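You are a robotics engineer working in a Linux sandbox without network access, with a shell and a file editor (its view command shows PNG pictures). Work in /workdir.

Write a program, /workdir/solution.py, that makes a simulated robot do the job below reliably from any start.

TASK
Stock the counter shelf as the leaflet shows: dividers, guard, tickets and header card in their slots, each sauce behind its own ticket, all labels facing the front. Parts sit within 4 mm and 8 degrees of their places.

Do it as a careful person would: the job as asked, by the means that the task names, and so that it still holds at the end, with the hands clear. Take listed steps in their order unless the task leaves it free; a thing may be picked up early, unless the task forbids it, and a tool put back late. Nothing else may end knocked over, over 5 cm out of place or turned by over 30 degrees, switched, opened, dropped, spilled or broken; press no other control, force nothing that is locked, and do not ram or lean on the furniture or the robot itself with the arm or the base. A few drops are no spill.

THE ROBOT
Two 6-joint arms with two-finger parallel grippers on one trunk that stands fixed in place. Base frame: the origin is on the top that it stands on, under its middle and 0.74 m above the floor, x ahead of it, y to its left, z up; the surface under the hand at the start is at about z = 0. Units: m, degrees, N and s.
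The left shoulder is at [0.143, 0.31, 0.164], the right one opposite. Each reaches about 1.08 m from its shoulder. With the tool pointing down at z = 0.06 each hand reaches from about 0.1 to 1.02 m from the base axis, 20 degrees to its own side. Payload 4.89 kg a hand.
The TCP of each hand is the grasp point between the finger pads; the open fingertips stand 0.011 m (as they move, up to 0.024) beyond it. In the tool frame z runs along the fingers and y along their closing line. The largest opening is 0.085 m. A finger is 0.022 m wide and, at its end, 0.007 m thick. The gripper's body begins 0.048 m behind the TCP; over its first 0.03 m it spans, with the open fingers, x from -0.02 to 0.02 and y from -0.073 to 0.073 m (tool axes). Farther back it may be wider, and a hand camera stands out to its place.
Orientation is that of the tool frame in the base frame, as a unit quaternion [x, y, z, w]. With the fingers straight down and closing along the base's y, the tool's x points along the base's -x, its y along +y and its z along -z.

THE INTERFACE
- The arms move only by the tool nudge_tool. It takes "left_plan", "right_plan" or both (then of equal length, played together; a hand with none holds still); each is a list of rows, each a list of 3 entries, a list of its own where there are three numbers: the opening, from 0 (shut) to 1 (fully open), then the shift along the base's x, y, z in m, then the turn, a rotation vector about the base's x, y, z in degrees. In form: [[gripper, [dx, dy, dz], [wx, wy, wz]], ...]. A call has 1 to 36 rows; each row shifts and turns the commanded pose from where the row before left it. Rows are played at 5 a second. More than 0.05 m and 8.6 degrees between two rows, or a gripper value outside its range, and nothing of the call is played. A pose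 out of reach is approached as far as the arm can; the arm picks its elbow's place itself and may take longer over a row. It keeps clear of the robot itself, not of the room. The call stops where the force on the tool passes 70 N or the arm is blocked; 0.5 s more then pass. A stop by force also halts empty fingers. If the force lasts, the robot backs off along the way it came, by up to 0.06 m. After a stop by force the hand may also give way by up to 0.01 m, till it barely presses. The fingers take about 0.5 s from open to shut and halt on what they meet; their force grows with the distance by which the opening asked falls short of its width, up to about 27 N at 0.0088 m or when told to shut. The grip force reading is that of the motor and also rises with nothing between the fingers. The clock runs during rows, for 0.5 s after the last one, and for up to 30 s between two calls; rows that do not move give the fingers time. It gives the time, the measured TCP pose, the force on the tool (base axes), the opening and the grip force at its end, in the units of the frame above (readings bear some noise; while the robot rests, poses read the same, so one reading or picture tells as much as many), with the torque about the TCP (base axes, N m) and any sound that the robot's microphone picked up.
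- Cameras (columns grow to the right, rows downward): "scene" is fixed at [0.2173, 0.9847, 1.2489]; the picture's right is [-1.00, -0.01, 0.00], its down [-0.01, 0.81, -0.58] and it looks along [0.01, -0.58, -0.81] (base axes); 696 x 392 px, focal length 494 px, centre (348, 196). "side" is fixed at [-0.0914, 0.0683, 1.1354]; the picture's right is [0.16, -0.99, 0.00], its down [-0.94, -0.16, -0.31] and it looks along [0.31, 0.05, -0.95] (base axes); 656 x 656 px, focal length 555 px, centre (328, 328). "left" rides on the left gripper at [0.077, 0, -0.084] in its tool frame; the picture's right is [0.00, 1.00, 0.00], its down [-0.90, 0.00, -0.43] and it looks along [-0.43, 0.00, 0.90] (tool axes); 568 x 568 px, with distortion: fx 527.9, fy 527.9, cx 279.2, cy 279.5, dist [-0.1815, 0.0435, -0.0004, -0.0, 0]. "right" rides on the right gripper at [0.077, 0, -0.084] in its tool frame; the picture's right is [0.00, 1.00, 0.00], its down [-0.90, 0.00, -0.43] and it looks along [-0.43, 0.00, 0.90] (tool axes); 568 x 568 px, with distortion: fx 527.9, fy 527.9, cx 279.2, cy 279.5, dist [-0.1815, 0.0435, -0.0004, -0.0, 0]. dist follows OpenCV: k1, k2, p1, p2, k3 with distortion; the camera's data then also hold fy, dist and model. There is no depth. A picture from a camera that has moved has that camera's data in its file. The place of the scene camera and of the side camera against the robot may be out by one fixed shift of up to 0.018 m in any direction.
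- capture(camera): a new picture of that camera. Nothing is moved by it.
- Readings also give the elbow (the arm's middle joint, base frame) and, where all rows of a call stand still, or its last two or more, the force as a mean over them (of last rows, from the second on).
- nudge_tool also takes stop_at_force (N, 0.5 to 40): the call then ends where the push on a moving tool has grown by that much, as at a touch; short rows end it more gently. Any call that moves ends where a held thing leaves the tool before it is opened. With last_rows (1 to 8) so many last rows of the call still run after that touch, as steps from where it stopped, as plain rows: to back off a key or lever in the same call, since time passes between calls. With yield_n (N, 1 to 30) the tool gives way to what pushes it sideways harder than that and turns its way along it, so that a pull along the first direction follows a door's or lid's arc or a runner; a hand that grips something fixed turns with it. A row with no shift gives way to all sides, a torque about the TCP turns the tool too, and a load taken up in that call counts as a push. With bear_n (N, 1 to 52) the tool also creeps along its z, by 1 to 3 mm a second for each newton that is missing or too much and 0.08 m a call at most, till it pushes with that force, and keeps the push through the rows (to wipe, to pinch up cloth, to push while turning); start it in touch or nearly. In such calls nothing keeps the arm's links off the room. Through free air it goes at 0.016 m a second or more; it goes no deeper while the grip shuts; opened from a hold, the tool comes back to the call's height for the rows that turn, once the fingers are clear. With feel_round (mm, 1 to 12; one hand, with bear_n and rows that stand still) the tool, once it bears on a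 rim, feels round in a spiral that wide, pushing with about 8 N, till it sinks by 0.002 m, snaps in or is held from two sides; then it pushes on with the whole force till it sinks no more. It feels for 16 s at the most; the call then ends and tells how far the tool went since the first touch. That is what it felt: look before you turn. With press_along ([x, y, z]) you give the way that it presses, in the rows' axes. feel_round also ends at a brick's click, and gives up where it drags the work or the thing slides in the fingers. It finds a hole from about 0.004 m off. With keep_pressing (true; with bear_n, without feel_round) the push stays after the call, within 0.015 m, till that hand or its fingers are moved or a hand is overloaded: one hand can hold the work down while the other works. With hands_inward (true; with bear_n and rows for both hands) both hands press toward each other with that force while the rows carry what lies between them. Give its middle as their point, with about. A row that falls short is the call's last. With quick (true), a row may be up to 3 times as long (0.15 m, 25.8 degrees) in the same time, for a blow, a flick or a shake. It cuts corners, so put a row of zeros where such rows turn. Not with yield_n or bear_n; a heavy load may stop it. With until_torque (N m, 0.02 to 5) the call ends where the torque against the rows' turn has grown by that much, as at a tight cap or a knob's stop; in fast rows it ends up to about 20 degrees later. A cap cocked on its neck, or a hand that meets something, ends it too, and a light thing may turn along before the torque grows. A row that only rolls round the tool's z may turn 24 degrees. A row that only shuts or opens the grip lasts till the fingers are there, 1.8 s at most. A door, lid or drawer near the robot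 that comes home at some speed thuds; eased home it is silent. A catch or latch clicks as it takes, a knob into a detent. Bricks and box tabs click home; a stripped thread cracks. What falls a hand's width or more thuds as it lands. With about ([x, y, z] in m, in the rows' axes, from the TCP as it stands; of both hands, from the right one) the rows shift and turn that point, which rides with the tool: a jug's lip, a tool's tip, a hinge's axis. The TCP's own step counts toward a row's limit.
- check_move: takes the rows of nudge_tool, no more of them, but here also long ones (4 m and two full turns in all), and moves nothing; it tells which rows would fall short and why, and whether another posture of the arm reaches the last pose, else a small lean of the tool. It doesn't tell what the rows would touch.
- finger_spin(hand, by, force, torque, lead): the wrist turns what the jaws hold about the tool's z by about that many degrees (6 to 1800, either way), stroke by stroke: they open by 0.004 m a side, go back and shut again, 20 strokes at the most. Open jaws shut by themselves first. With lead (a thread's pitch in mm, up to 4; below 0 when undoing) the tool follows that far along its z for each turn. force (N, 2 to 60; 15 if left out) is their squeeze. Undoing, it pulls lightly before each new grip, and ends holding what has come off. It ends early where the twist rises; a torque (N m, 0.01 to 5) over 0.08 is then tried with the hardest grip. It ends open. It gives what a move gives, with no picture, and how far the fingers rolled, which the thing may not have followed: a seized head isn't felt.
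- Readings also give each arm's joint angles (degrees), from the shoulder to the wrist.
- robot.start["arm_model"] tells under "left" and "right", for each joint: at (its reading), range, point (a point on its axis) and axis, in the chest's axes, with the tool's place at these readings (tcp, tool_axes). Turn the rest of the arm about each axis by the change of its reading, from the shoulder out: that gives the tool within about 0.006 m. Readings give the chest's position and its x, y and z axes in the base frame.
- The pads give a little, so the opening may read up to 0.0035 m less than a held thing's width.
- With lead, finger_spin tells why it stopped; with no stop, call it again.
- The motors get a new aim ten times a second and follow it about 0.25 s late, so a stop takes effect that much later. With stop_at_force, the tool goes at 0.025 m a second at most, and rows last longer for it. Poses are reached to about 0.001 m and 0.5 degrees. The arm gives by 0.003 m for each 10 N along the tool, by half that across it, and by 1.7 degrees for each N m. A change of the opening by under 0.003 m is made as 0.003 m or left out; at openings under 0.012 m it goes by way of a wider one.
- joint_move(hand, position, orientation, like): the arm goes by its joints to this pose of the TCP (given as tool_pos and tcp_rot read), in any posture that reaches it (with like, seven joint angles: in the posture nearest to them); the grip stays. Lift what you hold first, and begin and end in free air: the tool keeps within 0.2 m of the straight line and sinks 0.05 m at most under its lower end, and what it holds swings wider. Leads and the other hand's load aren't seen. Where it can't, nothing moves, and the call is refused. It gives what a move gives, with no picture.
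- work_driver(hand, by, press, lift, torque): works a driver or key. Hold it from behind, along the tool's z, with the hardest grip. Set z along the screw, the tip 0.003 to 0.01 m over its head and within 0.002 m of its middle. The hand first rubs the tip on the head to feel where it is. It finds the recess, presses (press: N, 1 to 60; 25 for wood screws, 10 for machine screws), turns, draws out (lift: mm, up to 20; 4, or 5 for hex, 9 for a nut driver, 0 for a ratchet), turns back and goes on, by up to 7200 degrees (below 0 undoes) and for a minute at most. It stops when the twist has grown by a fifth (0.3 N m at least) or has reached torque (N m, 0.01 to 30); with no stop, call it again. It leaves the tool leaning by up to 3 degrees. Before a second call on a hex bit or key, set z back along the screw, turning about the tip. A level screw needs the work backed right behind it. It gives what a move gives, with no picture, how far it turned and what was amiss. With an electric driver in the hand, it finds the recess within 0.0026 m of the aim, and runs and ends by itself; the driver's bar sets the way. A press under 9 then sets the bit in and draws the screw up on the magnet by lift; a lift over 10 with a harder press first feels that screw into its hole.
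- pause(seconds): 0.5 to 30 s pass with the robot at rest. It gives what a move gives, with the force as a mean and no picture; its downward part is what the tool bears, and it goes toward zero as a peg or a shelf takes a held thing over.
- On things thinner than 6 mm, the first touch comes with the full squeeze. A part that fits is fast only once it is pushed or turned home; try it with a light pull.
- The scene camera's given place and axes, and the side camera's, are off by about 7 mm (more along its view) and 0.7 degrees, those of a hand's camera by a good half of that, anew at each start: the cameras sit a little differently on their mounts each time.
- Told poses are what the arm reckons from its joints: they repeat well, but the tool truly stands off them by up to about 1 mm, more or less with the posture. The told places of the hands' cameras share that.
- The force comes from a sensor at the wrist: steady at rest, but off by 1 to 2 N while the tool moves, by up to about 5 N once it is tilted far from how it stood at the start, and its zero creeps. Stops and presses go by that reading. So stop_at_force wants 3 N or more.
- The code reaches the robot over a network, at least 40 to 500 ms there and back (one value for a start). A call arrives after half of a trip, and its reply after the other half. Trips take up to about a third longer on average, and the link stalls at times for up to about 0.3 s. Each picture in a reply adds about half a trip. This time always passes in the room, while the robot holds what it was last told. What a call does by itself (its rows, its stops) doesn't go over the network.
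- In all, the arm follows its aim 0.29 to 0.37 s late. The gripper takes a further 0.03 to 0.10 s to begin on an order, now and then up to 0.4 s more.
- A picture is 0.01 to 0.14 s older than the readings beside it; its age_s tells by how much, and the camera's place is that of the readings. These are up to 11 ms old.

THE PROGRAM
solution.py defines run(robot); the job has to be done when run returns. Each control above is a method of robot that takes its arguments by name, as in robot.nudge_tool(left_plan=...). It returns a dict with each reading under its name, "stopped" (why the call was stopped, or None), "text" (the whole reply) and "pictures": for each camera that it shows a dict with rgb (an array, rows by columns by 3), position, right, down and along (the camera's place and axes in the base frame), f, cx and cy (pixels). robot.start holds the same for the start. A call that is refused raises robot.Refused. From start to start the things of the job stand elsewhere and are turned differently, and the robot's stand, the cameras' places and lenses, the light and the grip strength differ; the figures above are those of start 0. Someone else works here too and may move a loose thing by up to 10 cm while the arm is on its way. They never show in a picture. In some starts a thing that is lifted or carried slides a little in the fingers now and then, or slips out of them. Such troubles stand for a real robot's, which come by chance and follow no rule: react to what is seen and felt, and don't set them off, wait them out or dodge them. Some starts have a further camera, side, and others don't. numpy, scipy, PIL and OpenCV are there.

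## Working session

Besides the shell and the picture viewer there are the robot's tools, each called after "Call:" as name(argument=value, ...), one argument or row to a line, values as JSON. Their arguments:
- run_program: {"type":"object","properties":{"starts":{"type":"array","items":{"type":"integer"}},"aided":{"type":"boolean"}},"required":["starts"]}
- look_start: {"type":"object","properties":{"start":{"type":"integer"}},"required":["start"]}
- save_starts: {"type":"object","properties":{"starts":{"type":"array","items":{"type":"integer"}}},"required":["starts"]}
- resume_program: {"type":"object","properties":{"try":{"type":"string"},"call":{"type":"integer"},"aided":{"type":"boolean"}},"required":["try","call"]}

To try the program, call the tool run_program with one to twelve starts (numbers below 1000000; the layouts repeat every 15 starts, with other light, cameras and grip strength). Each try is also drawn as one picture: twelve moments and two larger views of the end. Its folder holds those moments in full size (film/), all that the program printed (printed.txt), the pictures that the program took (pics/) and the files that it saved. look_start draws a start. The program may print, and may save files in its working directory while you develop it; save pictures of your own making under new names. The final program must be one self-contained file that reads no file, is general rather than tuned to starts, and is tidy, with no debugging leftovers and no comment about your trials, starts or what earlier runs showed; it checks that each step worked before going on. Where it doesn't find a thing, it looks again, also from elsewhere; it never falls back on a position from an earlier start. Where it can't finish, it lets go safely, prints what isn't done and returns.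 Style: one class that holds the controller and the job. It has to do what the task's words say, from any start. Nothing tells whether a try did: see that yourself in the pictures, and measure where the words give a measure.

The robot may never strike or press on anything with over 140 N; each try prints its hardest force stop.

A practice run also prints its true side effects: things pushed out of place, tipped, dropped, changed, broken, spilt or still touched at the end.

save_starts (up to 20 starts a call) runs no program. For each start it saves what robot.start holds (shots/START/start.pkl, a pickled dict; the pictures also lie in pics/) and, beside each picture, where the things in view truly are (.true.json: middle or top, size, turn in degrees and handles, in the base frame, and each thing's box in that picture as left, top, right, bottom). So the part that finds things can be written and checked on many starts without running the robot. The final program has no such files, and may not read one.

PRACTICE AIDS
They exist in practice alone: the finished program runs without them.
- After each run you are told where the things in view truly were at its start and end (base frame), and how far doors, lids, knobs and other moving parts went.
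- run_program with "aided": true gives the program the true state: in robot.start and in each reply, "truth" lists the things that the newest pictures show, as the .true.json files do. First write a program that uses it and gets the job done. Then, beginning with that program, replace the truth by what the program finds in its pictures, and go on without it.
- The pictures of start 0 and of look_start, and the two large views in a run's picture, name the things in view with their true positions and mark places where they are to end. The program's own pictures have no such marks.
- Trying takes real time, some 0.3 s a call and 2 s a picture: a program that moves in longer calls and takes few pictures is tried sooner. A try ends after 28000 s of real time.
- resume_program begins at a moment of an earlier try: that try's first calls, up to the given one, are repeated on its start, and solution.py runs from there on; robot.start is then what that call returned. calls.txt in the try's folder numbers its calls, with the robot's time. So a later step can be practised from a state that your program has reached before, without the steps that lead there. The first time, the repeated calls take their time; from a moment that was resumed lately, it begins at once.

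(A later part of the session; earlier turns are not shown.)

```bash
cd /workdir; ls; wc -l src/* dev/*; cat src/00_head* src/10_geometry* src/20_robot*
```

```text
dev
pics
runs
shots
solution.py
src
start0
       8 src/00_head.py
      93 src/10_geometry.py
     141 src/20_robot.py
     296 src/30_things.py
     259 src/40_vision.py
      74 src/45_labels.py
      45 src/60_class.py
     130 src/62_plan.py
      89 src/63_move.py
     102 src/64_look.py
     145 src/65_survey.py
     143 src/70_carry.py
     130 src/80_job.py
       2 src/90_run.py
      34 dev/base.py
       7 dev/build.py
       8 dev/common.py
      26 dev/devview.py
      32 dev/fitcol.py
      53 dev/fitcol2.py
     109 dev/fitmodel.py
      14 dev/geo.py
      22 dev/hooks.py
      21 dev/ins.py
      29 dev/kin.py
    2560 dev/l1.png
    3064 dev/l3.png
    3293 dev/l4.png
     664 dev/labels.pkl
       8 dev/lg.py
    5907 dev/m0.png
   12422 dev/m1.png
   16042 dev/m2.png
   18873 dev/m3.png
   14299 dev/m_scene.png
   16524 dev/m_side.png
      47 dev/mock.py
       7 dev/model0.pkl
      14 dev/mont.py
    8205 dev/o0.png
    8253 dev/o1.png
    5550 dev/o10.png
    7093 dev/o11.png
    6388 dev/o12.png
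    6345 dev/o13.png
    6891 dev/o14.png
    9084 dev/o15.png
    8432 dev/o16.png
    5720 dev/o17.png
    6946 dev/o18.png
    8476 dev/o19.png
    7425 dev/o2.png
    7596 dev/o20.png
    7044 dev/o21.png
    7325 dev/o22.png
    6891 dev/o23.png
    7207 dev/o3.png
    7589 dev/o4.png
    7814 dev/o5.png
    7671 dev/o6.png
    6059 dev/o7.png
    5887 dev/o8.png
    7448 dev/o9.png
      25 dev/offline.py
      19 dev/ortho.py
      26 dev/plane.py
      13 dev/seg.py
       6 dev/show.py
      33 dev/w0.pkl
      29 dev/w1.pkl
      36 dev/w10.pkl
      29 dev/w11.pkl
      34 dev/w12.pkl
      29 dev/w13.pkl
      33 dev/w14.pkl
      31 dev/w2.pkl
      29 dev/w3.pkl
      30 dev/w4.pkl
      25 dev/w5.pkl
      31 dev/w6.pkl
      34 dev/w7.pkl
      26 dev/w8.pkl
      30 dev/w9.pkl
      23 dev/x1.py
      44 dev/x2.py
      48 dev/x3.py
  269738 total
"""Stock the counter shelf: dividers, guard, header card, price tickets and eight sauces."""
from functools import lru_cache
from itertools import islice, permutations, product
from types import SimpleNamespace

import cv2
import numpy as np
from scipy.spatial.transform import Rotation
# ---------------------------------------------------------------- geometry (mm, degrees)

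UP = np.array([0.0, 0.0, 1.0])


def unit(v):
    return v / np.maximum(np.sqrt(dot(v, v)), 1e-9)[..., None]


def dot(a, b):
    return np.einsum('...i,...i->...', a, b)


def wrap(angle):
    return (angle + 180.0) % 360.0 - 180.0


def shift(x=0.0, y=0.0, z=0.0):
    pose = np.eye(4)
    pose[:3, 3] = x, y, z
    return pose


def turn(x=0.0, y=0.0, z=0.0):
    pose = np.eye(4)
    pose[:3, :3] = Rotation.from_rotvec([x, y, z], degrees=True).as_matrix()
    return pose


def stand(x, y, yaw, z=0.0):
    return shift(x, y, z) @ turn(z=yaw)


def twist(v):
    return shift(*v[:3]) @ turn(*v[3:])


def untwist(pose):
    return np.r_[pose[:3, 3], Rotation.from_matrix(pose[:3, :3]).as_rotvec(degrees=True)]


def invert(pose):
    return np.linalg.inv(pose)


def apply(pose, points):
    return np.asarray(points, float) @ pose[:3, :3].T + pose[:3, 3]


def yaw_of(pose):
    return np.degrees(np.arctan2(pose[1, 0] - pose[0, 1], pose[0, 0] + pose[1, 1]))


def tilt_of(pose):
    return np.degrees(np.arccos(np.clip(pose[2, 2], -1, 1)))


def step_between(a, b):
    """Shift and rotation vector, both in base axes, that lead from pose a to pose b."""
    return b[:3, 3] - a[:3, 3], Rotation.from_matrix(b[:3, :3] @ a[:3, :3].T).as_rotvec(degrees=True)


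def line(a, b, step=5.0, angle=3.0):
    """Poses along the straight way from a (left out) to b."""
    move, spin = step_between(a, b)
    count = int(max(np.linalg.norm(move) / step, np.linalg.norm(spin) / angle)) + 1
    share = np.arange(1, count + 1)[:, None] / count
    poses = np.tile(np.eye(4), (count, 1, 1))
    poses[:, :3, :3] = Rotation.from_rotvec(share * spin, degrees=True).as_matrix() @ a[:3, :3]
    poses[:, :3, 3] = a[:3, 3] + share * move
    return poses


def box(x0, x1, y0, y1, z0, z1):
    return np.sort(np.array([[x0, y0, z0], [x1, y1, z1]], float), axis=0)


def box_distance(points, boxes):
    """Signed distance of points (..., 3) from the nearest of some boxes (n, 2, 3)."""
    flat = np.ascontiguousarray(np.reshape(points, (-1, 3)).T)[:, None]
    low, high = np.ascontiguousarray(boxes.transpose(1, 2, 0))[..., None]
    over = np.maximum(low - flat, flat - high)
    return (np.sqrt((np.maximum(over, 0) ** 2).sum(0)) + np.minimum(over.max(0), 0)).min(0).reshape(points.shape[:-1])


def segment_distance(points, a, b):
    way = b - a
    off = points - a
    off = off - np.clip(dot(off, way) / np.maximum(dot(way, way), 1e-9), 0, 1)[..., None] * way
    return np.sqrt(dot(off, off))


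DOWN = turn(y=180)
# ---------------------------------------------------------------- the robot's build

HANDS = ('left', 'right')
OTHER = {'left': 'right', 'right': 'left'}
SIDE = {'left': -1.0, 'right': 1.0}
SHOULDER = {'left': np.array([60.0, 420.0, 164.0]), 'right': np.array([60.0, -420.0, 164.0])}
FOOT, UPPER_ARM, FOREARM, OFFSET, WRIST, TOOL = 101.0, 425.0, 392.0, 134.0, 100.0, 242.0
JOINT_LOW = np.array([-166.0, -90.0, 14.0, -55.0, 20.0, -171.0])
JOINT_HIGH = np.array([166.0, 105.0, 157.5, 250.0, 160.0, 171.0])
HIGH = np.array([-12.0, 72.0])
PARKED = np.array([100.0, -15.0, 40.0, 25.0, 90.0, 0.0])
FULL_OPENING = 85.2
CAMERA_SLANT = 25.4
CAMERA = shift(77, 0, -84) @ turn(y=-CAMERA_SLANT)
MAST = [((0, 0, 40), (0, 0, 41), 52), ((-13, 0, 102), (-250, 0, 1020), 32), ((-112, -10, 850), (-100, 20, 1140), 55)]


def joints_for(hand, poses):
    """Joint angles (..., 6) for tool poses; not a number where the arm does not reach."""
    side, along = SIDE[hand], poses[..., :3, 2]
    wrist = poses[..., :3, 3] - TOOL * along - SHOULDER[hand]
    with np.errstate(invalid='ignore', divide='ignore'):
        skew = np.arcsin(OFFSET / np.hypot(wrist[..., 0], wrist[..., 1]))
        heading = np.arctan2(wrist[..., 1], wrist[..., 0]) - side * skew
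        out = np.stack([np.cos(heading), np.sin(heading), 0 * heading], -1)
        across = side * np.cross(UP, out)
        link = unit(side * np.cross(along, across))
        end = wrist - WRIST * link
        reach, rise = dot(end, out), end[..., 2]
        elbow = np.arccos((reach ** 2 + rise ** 2 - UPPER_ARM ** 2 - FOREARM ** 2) / (2 * UPPER_ARM * FOREARM))
        lean = np.arctan2(reach, rise) - np.arctan2(FOREARM * np.sin(elbow), UPPER_ARM + FOREARM * np.cos(elbow))
        pitch = lean + elbow + np.arctan2(link[..., 2], dot(link, out))
        sway = np.arccos(np.clip(dot(along, across), -1, 1))
        roll = side * np.arctan2(dot(poses[..., :3, 1], link), -dot(poses[..., :3, 0], link))
    angles = np.degrees(np.stack([side * heading, lean, elbow, pitch, sway, roll], -1))
    angles[..., 0] = wrap(angles[..., 0])
    return angles


def skeleton(hand, joints):
    """Elbow, wrist, the arm's sideways direction and the tool pose for joint angles (..., 6)."""
    side = SIDE[hand]
    heading, lean, elbow, pitch, sway, roll = np.moveaxis(np.radians(joints), -1, 0)[..., None]
    out = np.concatenate([np.cos(heading), side * np.sin(heading), 0 * heading], -1)
    across = side * np.cross(UP, out)
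    upper, fore, link = (np.sin(a) * out + np.cos(a) * UP
                         for a in (lean, lean + elbow, lean + elbow - pitch + np.pi / 2))
    along = np.cos(sway) * across + np.sin(sway) * side * np.cross(across, link)
    ahead = -np.cos(roll) * link - side * np.sin(roll) * np.cross(along, link)
    middle = SHOULDER[hand] + UPPER_ARM * upper
    wrist = middle + FOREARM * fore
    poses = np.zeros(out.shape[:-1] + (4, 4))
    poses[..., :3, :] = np.stack([ahead, np.cross(along, ahead), along,
                                  wrist + OFFSET * across + WRIST * link + TOOL * along], -1)
    poses[..., 3, 3] = 1
    return middle, wrist, across, poses


def arm_capsules(hand, joints):
    """Ends and radius of foot, shoulder, upper arm, forearm, wrist links and gripper body."""
    middle, wrist, across, poses = skeleton(hand, joints)
    shoulder = SHOULDER[hand] + 0 * middle
    tip, along = poses[..., :3, 3], poses[..., :3, 2]
    return [(shoulder - 130 * UP, shoulder - 129 * UP, FOOT),
            (shoulder, shoulder + 31 * across, 81),
            (shoulder + 136 * across, shoulder + 137 * across, 87),
            (shoulder + 138 * across, middle + 130 * across, 62),
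            (middle, wrist, 68),
            (wrist, wrist + OFFSET * across, 56),
            (wrist + OFFSET * across, tip - TOOL * along, 49),
            (tip - TOOL * along, tip - 136 * along, 39)]


def tip_depth(opening):
    """How far the fingertips stand beyond the tool's point."""
    return np.sqrt(57.5 ** 2 - (opening / 2 - 5.7) ** 2) - 33.0


@lru_cache(maxsize=None)
def hand_spheres(opening):
    """Spheres (x, y, z, radius) in the tool frame that stand for fingers, palm and camera."""
    half, tip, share = opening / 2, tip_depth(opening), opening / FULL_OPENING
    knuckle = np.array([half + 25, tip - 51])
    crank = np.array([57 + 5 * share, -65 - 23 * share])
    finger = [(half + 3.5, tip - 3.5, 3.5, 8)] + [(half + 6.5, tip - back, 6.5, 5.5) for back in (12, 22, 33)]
    finger += [(half + 8, tip - 45, 7, 12), (half + 17, tip - 47, 6, 7)]
    finger += [(*(knuckle + t * (crank - knuckle)), 6.5, 8) for t in (0, 0.33, 0.67, 1)]
    spheres = [(sx * x, sy * y, z, r) for y, z, r, x in finger for sx in (-1, 1) for sy in (-1, 1)]
    spheres += [(0, y, -72, 22) for y in (-12, 12)] + [(0, y, -88, 22) for y in (-24, 24)]
    spheres += [(x, y, -112, 14) for x, y in ((24, 0), (17, 19), (17, -19), (-17, 19), (-17, -19))]
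    spheres += [(-44, y, z, 13) for y in (-7, 7) for z in (-94, -113)]
    spheres += [(80, 0, -100, 19), (54, 0, -114, 9)]
    return np.array(spheres, float)


def arm_spheres(hand, joints):
    """Spheres (..., 33, 4) along an arm: 4 for its base, 17 for the long links, then the wrist."""
    spheres = [np.concatenate([a + share * (b - a), np.full(a.shape[:-1] + (1,), radius)], -1)
               for (a, b, radius), count in zip(arm_capsules(hand, joints), (1, 2, 1, 9, 8, 4, 3, 5))
               for share in np.linspace(0, 1, count)]
    return np.stack(spheres, -2)


def carry(poses, spheres):
    """Spheres of the tool frame, for each of some tool poses, in the base frame."""
    centres = spheres[:, :3] @ np.swapaxes(poses[..., :3, :3], -1, -2) + poses[..., None, :3, 3]
    return np.concatenate([centres, np.broadcast_to(spheres[:, 3:], centres.shape[:-1] + (1,))], -1)


def raised(joints, share):
    """The posture that lies this share of the way up to the high one, with the tool turned the same."""
    lean, elbow = share * (HIGH - joints[1:3])
    return joints + [0, lean, elbow, lean + elbow, 0, 0]


def joint_line(a, b, step=2.5):
    return np.linspace(a, b, int(np.abs(b - a).max() / step) + 2)[1:]


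def gaze(target, yaw, slant, distance):
    """The tool pose whose camera looks at a point along a yaw, so far off the vertical."""
    eye = shift(*target) @ turn(z=yaw) @ turn(y=-slant) @ DOWN @ shift(z=-distance)
    return eye @ invert(CAMERA)


def paced(hand, joints):
    """Tool poses, one a row, along a way of postures; the pace eases at each of its bends."""
    joints = joints[np.r_[True, np.abs(np.diff(joints, axis=0)).max(1) > 1e-6]]
    steps, poses = np.diff(joints, axis=0), skeleton(hand, joints)[3]
    spins = np.einsum('nij,nij->n', poses[1:, :3, :3], poses[:-1, :3, :3])
    effort = np.max([np.linalg.norm(np.diff(poses[:, :3, 3], axis=0), axis=1) / 38, np.abs(steps).max(1, initial=0) / 6,
                     np.degrees(np.arccos(np.clip((spins - 1) / 2, -1, 1))) / 7], 0)
    spent = np.r_[0, np.cumsum(effort)]
    bends = np.flatnonzero(dot(unit(steps[1:]), unit(steps[:-1])) < 0.9) + 1
    marks = spent[np.r_[0, bends, -1]]
    times = []
    for begin, end in zip(marks, marks[1:]):
        count = int(end - begin) + 4
        pace = np.minimum(np.minimum(np.arange(count), np.arange(count)[::-1]) * 0.4 + 0.2, 1)
        times.extend(begin + (end - begin) * np.cumsum(pace) / pace.sum())
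    return skeleton(hand, np.transpose([np.interp(times, spent, column) for column in joints.T]))[3]
```

```bash
cd /workdir; cat src/30_things* src/40_vision*
```

```text
# ---------------------------------------------------------------- the things of the job
# Every thing has its origin in the middle of its foot. Plates, jars and the leaflet show their
# front toward their own -y; the shelf's x runs from its front to its back.

LANES = (114.0, 38.0, -38.0, -114.0)
SHELF = np.array(
    [box(-71.2, 66.3, -152, 152, 0, 50), box(-77.6, -71.2, -152, 152, 0, 60), box(66.3, 78.2, -156, 156, 0, 150.3),
     box(-107.2, -77.6, -156, 156, 0, 8), box(-101.3, -97.3, -156, 156, 8, 28),
     box(66.3, 70.4, -105.6, 105.6, 150.3, 166), box(74.3, 78.2, -105.6, 105.6, 150.3, 166)]
    + [box(x, x + 7.5, max(y - 36, -152) if y > -100 else -152, y + 36 if y < 100 else 152, 50, 60)
       for x in (-66.6, 58.7) for y in LANES]
    + [box(-107.2, -101.3, max(y - 8.6, -156), min(y + 8.6, 156), 8, 28) for y in (-152, -76, 0, 76, 152)]
    + [part for s in (-1, 1) for part in (box(-77.6, 66.3, s * 152, s * 156, 0, 100.3),
                                          box(70.4, 74.3, s * 101.4, s * 105.6, 150.3, 166),
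                                          box(-11, 11, s * 156, s * 178, 0, 3))])
HOLDERS = ([('divider', 45, y, 0, 40) for y in (99, 147, 195)] + [('guard', 0, 0, 0, 100), ('header', 0, 45, 0, 68)]
           + [('ticket', x, y, -90, 21) for y in (105, 183) for x in (-135, -73.5)])
RACK = np.array(
    [box(-153, 153, -22, 217, 0, 8)]
    + [box(x + s * 1.5, x + s * 5.5, y - half, y + half, 8, 18) if yaw else
       box(x - half, x + half, y + s * 2, y + s * 6, 8, 18) for _, x, y, yaw, half in HOLDERS for s in (-1, 1)])
TRAY = np.array([box(-122, 122, -122, 122, 0, 4)]
                + [part for s in (-1, 1) for part in (box(-122, 122, s * 119, s * 122, 4, 30),
                                                      box(s * 119, s * 122, -119, 119, 4, 30))])
LEAFLET = np.array([box(-210, 210, 0, 3, 3, 300)])
LEAFLET_LEAN = turn(x=-30)
LEAFLET_DRAWINGS = [[(81, 99), (187, 99), (187, 35), (81, 35), (81, 99)],
                    [(-61, 34), (41, 19), (60, 38), (61, 92)], [(-41, 107), (-24, 127), (42, 116)],
                    [(-194, 176), (-92, 160), (-73, 184), (-74, 233), (-175, 247)]]
LEAFLET_LANES = [[(x, 0, z) for z in (62, 82)] for x in (95, 121.3, 147.7, 174)]
# Round the shelf, the arms keep out of the room behind the counter and off the tops beside it.
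BEYOND = np.array([box(405, 2000, -2000, 2000, 0, 2000), box(-2000, 2000, 600, 2000, 0, 290),
                   box(-2000, 2000, -600, -2000, 0, 290)])
FIXTURES = {'shelf': SHELF, 'rack': RACK, 'tray': TRAY, 'leaflet': LEAFLET}
# What each is sought by: its parts, the turns to try, and the share of its edges that must match.
SOUGHT = {'shelf': ([('shelf', np.eye(4))], np.arange(-20, 21, 2), 0.6),
          'rack': ([('rack', np.eye(4))] + [(kind, stand(x, y, yaw, 8)) for kind, x, y, yaw, _ in HOLDERS],
                   np.arange(-44, 45, 2), 0.38),
          'tray': ([('tray', np.eye(4))], np.arange(-44, 45, 2), 0.33),
          'leaflet': ([('leaflet', LEAFLET_LEAN)], np.arange(-120, -59, 2), 0.52)}

# Length, thickness, height and radius of the upper corners.
PLATES = {'divider': (131, 3, 48, 7), 'guard': (302, 3, 27, 7), 'header': (200, 3, 75, 0.1), 'ticket': (56, 1.6, 40, 0.1)}
# Outline as (height, radius) from the foot up, and the heights of the rings that show as edges.
SQUAT = [(0, 22), (4, 25.7), (54, 25.7), (61, 22.5), (64, 22.5), (64.1, 25), (79, 25), (80, 24)]
JARS = {'peanut': (SQUAT, (7, 48, 64.2, 79)), 'sesame': (SQUAT, (7, 48, 64.2, 79)),
        'hot pot': ([(0, 22), (4, 25.3), (69, 25.3), (76, 22), (80, 22), (80.1, 24.7), (95, 24.7), (96, 23.7)],
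                    (7, 65, 80.2, 95)),
        'oyster': ([(0, 21.7), (23, 21.7), (25, 20.5), (50, 26.7), (100, 26.7), (107, 24.5), (117.5, 20.5), (118, 19.5)],
                   (10, 18, 50, 100, 117.5))}
SAUCES = tuple(JARS)
# Labels as patches, one over the other: from and to which angle off the front, foot, top, lightness.
LABELS = {'peanut': [(0, 360, 7, 48, 75), (119, 241, 10, 45, 195), (123, 176, 12, 43, 165), (189, 230, 27, 40, 110),
                     (-25, 25, 41, 46, 105), (-38, 38, 28, 40, 135), (-44, 44, 22, 25, 115), (-60, 60, 7, 17, 115)],
          'sesame': [(0, 360, 7, 48, 105), (119, 241, 10, 45, 195), (123, 176, 21, 43, 165), (189, 230, 27, 40, 110),
                     (-40, 40, 28, 40, 155), (-46, 46, 21, 25, 135), (-14, 14, 9, 16, 175),
                     (52, 67, 7, 48, 88), (-67, -52, 7, 48, 88)],
          'hot pot': [(0, 360, 7, 65, 200), (123, 177, 15, 57, 165), (191, 233, 35, 54, 115), (-24, 24, 56, 61, 165),
                      (-40, 40, 40, 49, 130), (-45, 45, 28, 32, 160), (-60, 60, 7, 18, 70), (-19, 19, 11, 20, 125)],
          'oyster': [(0, 360, 49, 99, 195), (-118, 118, 49, 60, 65), (123, 176, 55, 93, 165), (189, 227, 73, 90, 115),
                     (-24, 24, 91, 96, 160), (-29, 29, 76, 88, 110), (-45, 45, 67, 71, 155), (-18, 18, 53, 62, 170)]}
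# The band and (halved) the little picture on each sauce's ticket: logarithms of their colours against its yellow ground.
TICKET_COLOURS = {'peanut': (-0.35, -0.65, -0.07, -0.10, -0.21, 0.0), 'sesame': (-0.74, -0.30, 0.38, -0.16, -0.18, 0.09),
                  'hot pot': (-0.21, -0.76, -0.07, -0.04, -0.11, 0.15), 'oyster': (-0.85, -0.62, 0.54, -0.05, -0.05, 0.2)}

# How far below its top the fingertips reach on a plate, or the pads bear on a jar.
GRIP_DEPTH = {'divider': 26, 'guard': 13.5, 'header': 32, 'ticket': 12, 'peanut': 8, 'sesame': 8, 'hot pot': 8, 'oyster': 20}
GRIP_OFFSETS = {'divider': (0, -15, 15, -30, 30), 'guard': (0, -20, 20, -38, 38), 'header': (0, -25, 25, -50, 50),
                'ticket': (0, -8, 8, -16, 16)}
# How far above its place a thing is clear of every rim round it.
RIM = {'divider': 10, 'guard': 50, 'header': 16, 'ticket': 20, **dict.fromkeys(SAUCES, 48)}
# How deep a plate sits in its slot.
SLOT = {'divider': 10, 'guard': 10, 'header': 16, 'ticket': 16}
# The steps of the leaflet. The guard waits for the header, which stands close by it in the rack.
STEPS = [('divider', 'header'), ('guard',), tuple(sauce + ' ticket' for sauce in SAUCES), SAUCES[::-1]]


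def places_for(lanes):
    """The places in the shelf's frame, by the name of what belongs there, for sauces in these lanes."""
    places = {'divider': [stand(0, y, 0, 50) for y in (76, 0, -76)],
              'header': [stand(72.35, 0, -90, 150.3)], 'guard': [stand(-68.7, 0, -90, 50)]}
    for sauce, y in zip(lanes, LANES):
        places[sauce + ' ticket'] = [stand(-102.7, y, -90, 8)]
        places[sauce] = [stand(x, y, -90, 50) for x in (29, -29)]
    return places


def crease_samples(boxes):
    """Points and directions along those edges of a set of boxes that are real creases."""
    points, ways = [], []
    for (low, high), axis, a, b in product(boxes, range(3), (0, 1), (0, 1)):
        count = int(np.clip((high - low)[axis] / 6, 2, 30))
        share = np.roll(np.c_[(np.arange(count) + 0.5) / count, np.full(count, a), np.full(count, b)], axis, 1)
        points.append(low + share * (high - low))
        ways.append(np.tile(np.eye(3)[axis], (count, 1)))
    points, ways = np.concatenate(points), np.concatenate(ways)
    filled = 0
    for a, b in product((-0.3, 0.3), repeat=2):
        probe = points + a * np.roll(ways, 1, 1) + b * np.roll(ways, 2, 1)
        filled = filled + ((box_distance(probe, boxes) < 0) | (probe[:, 2] < 0))
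    crease = filled % 2 == 1
    points, first = np.unique(points[crease].round(2), axis=0, return_index=True)
    return points, ways[crease][first]


def stroke_samples(strokes):
    """Points and directions along lines drawn on the plane y = 0."""
    points, ways = [], []
    for stroke in strokes:
        corners = np.insert(np.array(stroke, float), 1, 0, 1)
        for a, b in zip(corners, corners[1:]):
            inner = np.linspace(a, b, int(np.linalg.norm(b - a) / 4) + 3)[1:-1]
            points.append(inner)
            ways.append(np.tile(unit(b - a), (len(inner), 1)))
    return np.concatenate(points), np.concatenate(ways)


@lru_cache(maxsize=None)
def fixture_samples(kind):
    if kind == 'leaflet':
        return stroke_samples(LEAFLET_DRAWINGS + [[(-210, 3), (210, 3), (210, 300), (-210, 300), (-210, 3)]])
    return crease_samples(FIXTURES[kind])


@lru_cache(maxsize=None)
def plate_rim(kind):
    """Points round a plate's middle plane, and the outward directions there."""
    length, _, height, radius = PLATES[kind]
    corners = [(length / 2 - radius, height - radius, radius), (radius - length / 2, height - radius, radius),
               (0.1 - length / 2, 0.1, 0.1), (length / 2 - 0.1, 0.1, 0.1)]
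    rim = []
    for quarter, (x, z, r) in enumerate(corners):
        for angle in np.radians(90 * quarter + np.linspace(0, 90, 7)):
            out = np.array([np.cos(angle), 0, np.sin(angle)])
            rim.append(np.r_[np.array([x, 0, z]) + r * out, out, r > 1])
        x, z, r = corners[(quarter + 1) % 4]
        start, end = rim[-1][:3], np.array([x, 0, z]) + r * out
        count = int(np.clip(np.linalg.norm(end - start) / 2.5, 10, 24))
        rim += [np.r_[point, out, 1] for point in np.linspace(start, end, count + 2)[1:-1]]
    rim = np.array(rim)
    return rim[:, :3], rim[:, 3:6], rim[:, 6] > 0


def plate_samples(kind, eye):
    half = PLATES[kind][1] / 2
    rim, out, smooth = plate_rim(kind)
    along = np.cross([0, 1, 0], out)
    facing = dot(eye - rim, out) > 0
    points, ways = [], []
    for side in (-half, half):
        shown = smooth & (facing | (eye[1] * np.sign(side) > half))
        points.append(rim[shown] + [0, side, 0])
        ways.append(along[shown])
    for end in rim[facing != np.roll(facing, 1)]:
        points.append(end + np.outer([-0.4, -0.2, 0, 0.2, 0.4], [0, half, 0]))
        ways.append(np.tile([0.0, 1.0, 0.0], (5, 1)))
    return np.concatenate(points), np.concatenate(ways)


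def jar_samples(kind, eye):
    outline, rings = JARS[kind]
    heights, radii = np.transpose(outline)
    angle = np.radians(np.arange(0, 360, 7.5))
    out = np.c_[np.cos(angle), np.sin(angle), 0 * angle]
    points, ways = [], []
    for height in rings:
        ring = np.interp(height, heights, radii) * out + height * UP
        facing = dot(unit(eye - ring), out) > 0.1
        top = height == rings[-1] and eye[2] > height
        points.append(ring[facing | top])
        ways.append(np.cross(UP, out)[facing | top])
    for (z0, r0), (z1, r1) in zip(outline, outline[1:]):
        slope = (r1 - r0) / (z1 - z0)
        for z in np.arange(z0 + 2, z1 - 1, 3.0):
            radius = r0 + slope * (z - z0)
            cosine = (radius + slope * (eye[2] - z)) / max(np.hypot(*eye[:2]), 1e-6)
            if abs(cosine) < 0.9:
                angle = np.arctan2(eye[1], eye[0]) + np.array([-1, 1]) * np.arccos(cosine)
                side = np.c_[np.cos(angle), np.sin(angle), 0 * angle]
                points.append(radius * side + z * UP)
                ways.append(unit(slope * side + UP))
    return np.concatenate(points), np.concatenate(ways)


def edge_samples(kind, eye):
    """Points and directions of a thing's edges, as far as they face an eye given in its own frame."""
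    if kind in PLATES:
        return plate_samples(kind, eye)
    if kind in JARS:
        return jar_samples(kind, eye)
    points, ways = fixture_samples(kind)
    shown = ~hides(kind, points, eye)
    return points[shown], ways[shown]


def size_of(kind):
    """Length, thickness and height of a plate or jar."""
    if kind in PLATES:
        return np.array(PLATES[kind][:3], float)
    height, radius = np.max(JARS[kind][0], axis=0)
    return np.array([2 * radius, 2 * radius, height])


def boxes_of(kind):
    if kind in FIXTURES:
        return FIXTURES[kind]
    length, thickness, height = size_of(kind)
    return box(-length / 2, length / 2, -thickness / 2, thickness / 2, 0, height)[None]


@lru_cache(maxsize=None)
def bounds_of(kind):
    """Middle and radius of a ball round a thing."""
    low, high = boxes_of(kind).min((0, 1)), boxes_of(kind).max((0, 1))
    return (low + high) / 2, np.linalg.norm(high - low) / 2


def hides(kind, points, eye, grow=-0.2):
    """Which of the points the thing hides from the eye; all in the thing's frame."""
    way = eye - points
    way = np.where(np.abs(way) < 1e-9, 1e-9, way)
    boxes = boxes_of(kind)
    enter, leave = 0.0, 1.0
    for k in range(3):
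        a, b = ((boxes[:, end, k, None] + more - points[:, k]) / way[:, k] for end, more in ((0, -grow), (1, grow)))
        enter, leave = np.maximum(enter, np.minimum(a, b)), np.minimum(leave, np.maximum(a, b))
    if kind in JARS:
        flat, level = points[:, :2], way[:, :2]
        nearest = flat + np.clip(-dot(flat, level) / dot(level, level), enter[0], leave[0])[:, None] * level
        return (leave > enter)[0] & (dot(nearest, nearest) < (boxes[0, 1, 0] + grow) ** 2)
    return (leave > enter).any(0)


def distance_to(thing, points):
    """Signed distance of points in the base frame from a thing."""
    local = apply(invert(thing.pose), points)
    if thing.kind in JARS:
        local = np.stack([np.hypot(local[..., 0], local[..., 1]), 0 * local[..., 0], local[..., 2]], -1)
    return box_distance(local, boxes_of(thing.kind))


@lru_cache(maxsize=None)
def thing_spheres(kind):
    """Spheres that fill a jar, or that line a plate's rim."""
    length, thickness, height = size_of(kind)
    if kind in JARS:
        foot = [(21 * np.cos(a), 21 * np.sin(a), 4, 4) for a in np.arange(10) * np.pi / 5]
        return np.array(foot + [(0, 0, z, length / 2) for z in np.linspace(length / 2, height - length / 2, 4)])
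    rim = [(x, 0, z) for x in np.linspace(-length / 2, length / 2, int(length / 14) + 1) for z in (0, height)]
    rim += [(x, 0, z) for x in (-length / 2, length / 2) for z in np.linspace(0, height, 5)[1:-1]]
    return np.c_[rim, np.full(len(rim), thickness / 2)]


def grasps_of(kind):
    """Tool poses in a thing's frame that hold it well, and how much each is to be avoided."""
    if kind == 'rack':
        grasps = [stand(x, y, yaw, 10.5) @ shift(x=share * (half - 14)) @ turn(z=flip) @ DOWN @ shift(z=-tip_depth(12))
                  for _, x, y, yaw, half in HOLDERS[:5] for share in (-1, -0.5, 0, 0.5, 1) for flip in (0, 180)]
        return np.array(grasps), np.linalg.norm(np.array(grasps)[:, :3, 3] - bounds_of(kind)[0], axis=1) / 30
    length, width, height = size_of(kind)
    grasps, costs = [], []
    if kind in PLATES:
        for offset, tilt, flip in product(GRIP_OFFSETS[kind], range(-45, 46, 9), (0, 180)):
            tip = height - GRIP_DEPTH[kind] + 11 * abs(np.sin(np.radians(tilt)))
            grasps.append(shift(offset, 0, tip) @ turn(y=tilt) @ turn(z=flip) @ DOWN @ shift(z=-tip_depth(width)))
            costs.append(abs(tilt) / 5 + 25 * abs(offset) / length)
    else:
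        for yaw, tilt in product(range(0, 360, 10), (-30, -20, -10, 0, 10, 20, 30, 45)):
            middle = shift(z=height - GRIP_DEPTH[kind])
            grasps.append(middle @ turn(z=yaw) @ turn(y=tilt) @ DOWN @ shift(z=11 - tip_depth(width)))
< truncated lines 271-278 >
...across) * across)
    square = np.eye(4)
    square[:3] = np.c_[np.cross(across, along), across, along, grasp[:3, 3] - dot(grasp[:3, 3], across) * across]
    return square


def opening_for(kind):
    """The opening with which the fingers go round a thing."""
    return 14 if kind in PLATES else 25 if kind == 'rack' else round(size_of(kind)[1]) + 12


def new_thing(kind, pose):
    return SimpleNamespace(kind=kind, pose=pose, name=kind, done=False, tries=0)


def stands_on(fixture, thing):
    """Whether a plate or jar is within the outline of a fixture."""
    foot, corners = apply(invert(fixture.pose), thing.pose[:3, 3])[:2], boxes_of(fixture.kind)[..., :2]
    return thing.kind not in FIXTURES and (foot > corners.min((0, 1))).all() and (foot < corners.max((0, 1))).all()
# ---------------------------------------------------------------- finding things in pictures

PLAN_STEP = 2.5
PLAN_X = np.arange(-100, 750, PLAN_STEP)
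PLAN_Y = np.arange(-850, 850, PLAN_STEP)
PROFILE_STEP = 0.5
# The share of a glossy top that keeps its colour under the lamps.
GLARE = {'oyster': 0.6}


def eye_of(view):
    return view.camera @ twist(view.mount)


def to_pixels(view, local):
    """Pixels of points in the camera's frame; points that it can't see land far outside."""
    flat = local[..., :2] / np.maximum(local[..., 2:], 1.0)
    square = np.minimum(dot(flat, flat), 1.3)[..., None]
    pixels = flat * (1 + view.lens[0] * square + view.lens[1] * square ** 2) * view.focal + view.centre
    return np.clip(np.where(local[..., 2:] > 1, pixels, -1e4), -1e4, 1e4)


def project(view, points):
    return to_pixels(view, apply(invert(eye_of(view)), points))


def pick(image, pixels, mode=cv2.INTER_LINEAR):
    """The image's values at pixels (..., 2); zero outside."""
    flat = pixels.reshape(-1, 2).astype(np.float32)
    padded = np.pad(flat, ((0, -len(flat) % 512 + 512), (0, 0))).reshape(-1, 512, 2)
    values = cv2.remap(image, padded, None, mode).reshape(-1, *image.shape[2:])
    return values[:len(flat)].reshape(pixels.shape[:-1] + image.shape[2:])


def open_pixels(view, spheres):
    """Mask of the pixels that the robot, given as spheres in the base frame, leaves open."""
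    mask = np.zeros(view.rgb.shape[:2], np.uint8)
    mask[3:-3, 3:-3] = 1
    local = apply(invert(eye_of(view)), spheres[:, :3])
    rim = np.stack([np.cos(np.arange(14) * np.pi / 7), np.sin(np.arange(14) * np.pi / 7)], -1)
    for centre, radius in zip(local, spheres[:, 3]):
        if centre[2] > 1.2 * radius + 10:
            across = unit(np.cross(centre, [0.0, 1.0, 0.0]))
            outline = centre + radius * rim @ np.array([across, unit(np.cross(centre, across))])
            cv2.fillConvexPoly(mask, to_pixels(view, outline).astype(np.int32), 0)
    return mask


def covering(view, things):
    """Mask of the pixels that things cover."""
    mask = np.zeros(view.rgb.shape[:2], np.uint8)
    for thing in things:
        for low, high in boxes_of(thing.kind):
            pixels = project(view, apply(thing.pose, list(product(*zip(low, high)))))
            if np.abs(pixels).max() < 5000:
                cv2.fillConvexPoly(mask, cv2.convexHull(pixels.astype(np.int32)), 1)
    return mask


def without(views, things):
    """The views with these things blanked out."""
    return [SimpleNamespace(**{**vars(view), 'open': view.open & (1 - covering(view, things))}) for view in views]


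def in_sight(view, points, others, grow=-0.2):
    """Which points of the base frame the view shows, with other things in the way."""
    shown = pick(view.open, project(view, points), cv2.INTER_NEAREST) > 0
    eye = eye_of(view)[:3, 3]
    for other in others:
        back = invert(other.pose)
        shown[shown] = ~hides(other.kind, apply(back, points[shown]), apply(back, eye), grow)
    return shown


def edge_evidence(view, thing, others, reach, pivot):
    """Edge strength across each visible edge sample of a thing, and how the samples move in
    the picture with a twist of the thing about its pivot and with one of the camera."""
    seen = invert(eye_of(view)) @ thing.pose
    points, ways = edge_samples(thing.kind, invert(seen)[:3, 3])
    shown = in_sight(view, apply(thing.pose, points), [o for o in others if o is not thing])
    points, ways = points[shown], ways[shown] @ seen[:3, :3].T
    local = apply(seen, points)
    pixels = to_pixels(view, local)
    slopes = np.stack([(to_pixels(view, local + 0.01 * axis) - pixels) / 0.01 for axis in np.eye(3)], -1)
    along = unit(np.einsum('nij,nj->ni', slopes, ways))
    across = along[:, ::-1] * [-1, 1]
    pull = np.einsum('ni,nij->nj', across, slopes)
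    own = pull @ seen[:3, :3]
    offsets = np.arange(-reach - 2, reach + 2.01, PROFILE_STEP)
    track = pixels[:, None] + offsets[:, None] * across[:, None]
    colour = sum(pick(view.smooth, track + s * along[:, None]) for s in (-1.2, 0, 1.2)) / 3
    change = np.linalg.norm(colour[:, 2:] - colour[:, :-2], axis=2) * pick(view.open, track[:, 1:-1], cv2.INTER_NEAREST)
    level = cv2.blur(colour.mean(2)[:, 1:-1], (21, 1)) + 25 if len(points) else change
    return SimpleNamespace(
        view=view, thing=thing, offsets=offsets[1:-1], change=change, strength=change / (change + 0.09 * level),
        by_thing=np.c_[own, np.radians(np.cross(points - pivot, own))],
        by_mount=-np.c_[pull, np.radians(np.cross(local, pull))])


def vote(evidence, spread):
    """The twist, of about this spread, that lays most edge samples on edges."""
    moves = np.concatenate([e.by_thing for e in evidence])
    strength = np.concatenate([e.strength for e in evidence]).astype(np.float32)
    if len(moves) < 5:
        return np.zeros(6)
    few = np.arange(0, len(moves), len(moves) // 700 + 1)
    moves, strength = moves[few], strength[few]
    random = np.random.default_rng(0)
    trials = random.normal(size=(2500, 6))
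    for blur, scatter in ((3.0, 0.25), (2.0, 0.12), (1.2, 0.05), (0.8, 0.02), (0.6, 0.0)):
        ridge = cv2.GaussianBlur(strength, (0, 1), blur / PROFILE_STEP) - 0.7 * cv2.GaussianBlur(strength, (0, 1), 12)
        index = np.rint(((trials * spread) @ moves.T - evidence[0].offsets[0]) / PROFILE_STEP).astype(int)
        inside = (index >= 0) & (index < strength.shape[1])
        score = (ridge[np.arange(len(moves)), index * inside] * inside).mean(1) - 0.001 * dot(trials, trials)
        best = trials[np.argsort(-score)[:60]]
        trials = np.r_[best, np.repeat(best, 15, 0) + scatter * random.normal(size=(900, 6))]
    return best[0] * spread


def nearest_edges(evidence, expected, width):
    """Offset and weight of the likeliest edge for each sample."""
    change = evidence.change
    left, middle, right = change[:, :-2], change[:, 1:-1], change[:, 2:]
    peak = (middle >= left) & (middle > right)
    offsets = evidence.offsets[1:-1] + PROFILE_STEP * peak * (right - left) / np.maximum(4 * middle - 2 * (left + right), 1e-6)
    strength = evidence.strength[:, 1:-1] * peak
    best = (strength * np.exp(-0.5 * ((offsets - expected[:, None]) / width) ** 2)).argmax(1)
    rows = np.arange(len(best))
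    return offsets[rows, best], np.clip(2.5 * strength[rows, best] - 0.4, 0, 1)


def fit(views, things, others, spread, reach=0, pivot=(0, 0, 0), calibrate=False):
    """Move things until their edges lie on those of the views. Each may twist by about spread
    round its pivot, and is first sought within reach pixels; calibrate frees the cameras' mounts.
    Gives, for each thing, the number of edge samples in sight and the share of them that match."""
    spread, pivot = np.maximum(np.array(spread, float), 1e-4), np.array(pivot, float)
    mounts = list({id(v.mount): v.mount for v in views}.values()) if calibrate else []
    starts = [thing.pose @ shift(*pivot) for thing in things]
    sigma = np.concatenate([spread] * len(things) + [[3, 3, 3, 0.4, 0.4, 0.4]] * len(mounts))
    for width in ([0] if reach else []) + [2.0, 1.3, 1.0] + [1.0] * 2 * calibrate:
        blocks, result = [], []
        for k, thing in enumerate(things):
            evidence = [edge_evidence(v, thing, others, reach if width == 0 else 5, pivot) for v in views]
            guess = vote(evidence, spread) if width == 0 and not calibrate else np.zeros(6)
            count = matched = 0
            for e in evidence:
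                if width == 0 and calibrate:
                    guess = vote([e], np.hypot(spread, [3, 3, 3, 0.2, 0.2, 0.4]))
                offsets, weight = nearest_edges(e, e.by_thing @ guess, width or 1.5)
                rows = np.zeros((len(offsets), len(sigma)))
                rows[:, 6 * k:6 * k + 6] = e.by_thing
                for m, mount in enumerate(mounts, len(things)):
                    rows[:, 6 * m:6 * m + 6] = e.by_mount * (e.view.mount is mount)
                blocks.append((rows, offsets, weight, offsets - e.by_thing @ guess))
                count, matched = count + len(offsets), matched + (weight * (np.abs(offsets) < 1.2)).sum()
            result.append((count, matched / max(count, 1)))
        rows, offsets, weight, error = (np.concatenate(part) for part in zip(*blocks))
        state = np.concatenate([untwist(invert(s) @ t.pose @ shift(*pivot)) for s, t in zip(starts, things)] + mounts)
        for _ in range(8):
            trust = 0.5 * weight / (1 + (error / (0.5 * (width or 3))) ** 2) ** 2
            step = np.linalg.solve(rows.T @ (rows * trust[:, None]) + np.diag(sigma ** -2),
                                   rows.T @ (trust * offsets) - state / sigma ** 2)
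            error = offsets - rows @ step
        for k, thing in enumerate(things):
            thing.pose = thing.pose @ shift(*pivot) @ twist(step[6 * k:6 * k + 6]) @ shift(*-pivot)
        for m, mount in enumerate(mounts, len(things)):
            mount += step[6 * m:6 * m + 6]
    return result


def finger_offset(view):
    """How far to the side of the tool's middle the fingers stand, when they are nearly shut."""
    y, z = np.meshgrid(np.arange(-15, 15.01, 0.1), np.arange(-6, 21))
    strip = np.log(pick(view.smooth, project(view, apply(view.tool, np.stack([11 + 0 * y, y, z], -1)))).mean(2) + 10)
    slopes = np.tanh(np.diff(strip, axis=1) / 0.04) * np.exp(-0.5 * (y[:, 1:] / 6) ** 2)
    return 0.05 * np.argmin(sum(np.convolve(row, row) for row in slopes)) - 14.95


def plan_layer(views, height):
    """Mean colour and edge direction (as a doubled angle) that the views give for a level plane."""
    x, y = np.meshgrid(PLAN_X, PLAN_Y, indexing='ij')
    points = np.stack([x, y, np.full_like(x, height)], -1)
    total = np.zeros(x.shape + (6,), np.float32)
    for view in views:
        pixels = project(view, points).astype(np.float32)
        away = eye_of(view)[:3, 3] - points
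        shown = cv2.erode(cv2.remap(view.open, pixels, None, cv2.INTER_NEAREST), np.ones((5, 5), np.uint8))
        weight = shown * (away[..., 2] ** 2 / dot(away, away)) ** 2
        colour = np.log(cv2.remap(view.smooth, pixels, None, cv2.INTER_LINEAR) / view.white + 0.05)
        dx, dy = cv2.Sobel(colour, -1, 0, 1) / 8, cv2.Sobel(colour, -1, 1, 0) / 8
        scale = dot(dx, dx) + dot(dy, dy) + 0.012
        total += np.dstack([colour, (dot(dy, dy) - dot(dx, dx)) / scale, -2 * dot(dx, dy) / scale,
                            np.ones_like(x)]) * weight[..., None]
    return total[..., :3] / (total[..., 5:] + 1e-6), total[..., 3:5] / (total[..., 5:] + 0.1)


def level_edges(parts):
    """The nearly level edges that show from above, of (kind, pose) parts, grouped by height."""
    eye = np.array([0, 0, 3000.0])
    samples = []
    for kind, pose in parts:
        points, ways = edge_samples(kind, apply(invert(pose), eye))
        points, ways = apply(pose, points), ways @ pose[:3, :3].T
        samples.append(np.c_[points, np.arctan2(ways[:, 1], ways[:, 0])][np.abs(ways[:, 2]) < 0.55])
    samples = np.concatenate(samples)
    level = np.rint(samples[:, 2] / 14)
    return [samples[level == k] for k in np.unique(level) if (level == k).sum() > 0.03 * len(samples)]


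def plan_scores(views, parts, yaws):
    """For each yaw, how well the level edges of the parts fit at each point of the plan."""
    groups = level_edges(parts)
    every = sum(map(len, groups)) // 220 + 1
    pad = 130
    scores = np.zeros((len(yaws), len(PLAN_X), len(PLAN_Y)), np.float32)
    for group in groups:
        field = cv2.GaussianBlur(plan_layer(views, np.median(group[:, 2]))[1], (0, 0), 0.7)
        field = np.pad(np.moveaxis(field, 2, 0), ((0, 0), (pad, pad), (pad, pad)))
        for score, yaw in zip(scores, yaws):
            cells = np.rint(apply(turn(z=yaw), group[::every, :3]) / PLAN_STEP).astype(int) + pad
            for (i, j, _), angle in zip(cells, 2 * (group[::every, 3] + np.radians(yaw))):
                for channel, weight in zip(field, (np.cos(angle), np.sin(angle))):
                    cv2.scaleAdd(channel[i:i + len(PLAN_X), j:j + len(PLAN_Y)], float(weight), score, score)
    return scores / sum(len(group[::every]) for group in groups)


def plan_peaks(scores, yaws, count, apart):
    """The best few (score, pose) of a plan, at least so far apart."""
    best, peaks = scores.max(0), []
    for _ in range(count):
        i, j = np.unravel_index(best.argmax(), best.shape)
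        peaks.append((float(best[i, j]), stand(PLAN_X[i], PLAN_Y[j], yaws[scores[:, i, j].argmax()])))
        cv2.circle(best, (int(j), int(i)), int(apart / PLAN_STEP), -1.0, -1)
    return peaks


def sauce_likeness(kind, colour):
    """How well colours (logarithms, against white) suit the top of a sauce, from 0 to 1."""
    red, blue, light = colour[..., 0] - colour[..., 1], colour[..., 2] - colour[..., 1], colour.mean(-1)
    limits = {'peanut': [(light + 0.65) / 0.25, (0.2 - np.abs(red)) / 0.08],
              'sesame': [(-red - 0.1) / 0.15],
              'hot pot': [(red - 0.2) / 0.15, (red + 1.3 * blue) / 0.2, (light + 1.9) / 0.3],
              'oyster': [(-1.0 - light) / 0.3, (red + 0.15) / 0.1]}[kind]
    return np.clip(np.min(limits, axis=0), 0, 1)


def jar_peaks(views, kind, count, middle, radius):
    """The likeliest (score, pose) for an upright jar of a kind within a radius of a point and at its level."""
    height = 101 if kind == 'oyster' else size_of(kind)[2]
    colour, field = plan_layer(views, middle[2] + height)
    x, y = np.mgrid[-14:15, -14:15] * PLAN_STEP
    ring = np.exp(-0.5 * ((np.hypot(x, y) - 25.5) / 2.5) ** 2)
    disc = 1.0 * (np.hypot(x, y) < 21)
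    angle = 2 * np.arctan2(y, x) + np.pi
    edge = sum(cv2.filter2D(field[..., k], -1, ring * wave(angle) / ring.sum()) for k, wave in enumerate((np.cos, np.sin)))
    inside = cv2.filter2D(sauce_likeness(kind, colour), -1, disc / disc.sum())
    near = np.hypot(PLAN_X[:, None] - middle[0], PLAN_Y - middle[1]) < radius
    peaks = plan_peaks((edge * np.minimum(inside / GLARE.get(kind, 1), 1) ** 2 * near)[None], [0.0], count, 45)
    return [(score, shift(z=middle[2]) @ pose) for score, pose in peaks]
```

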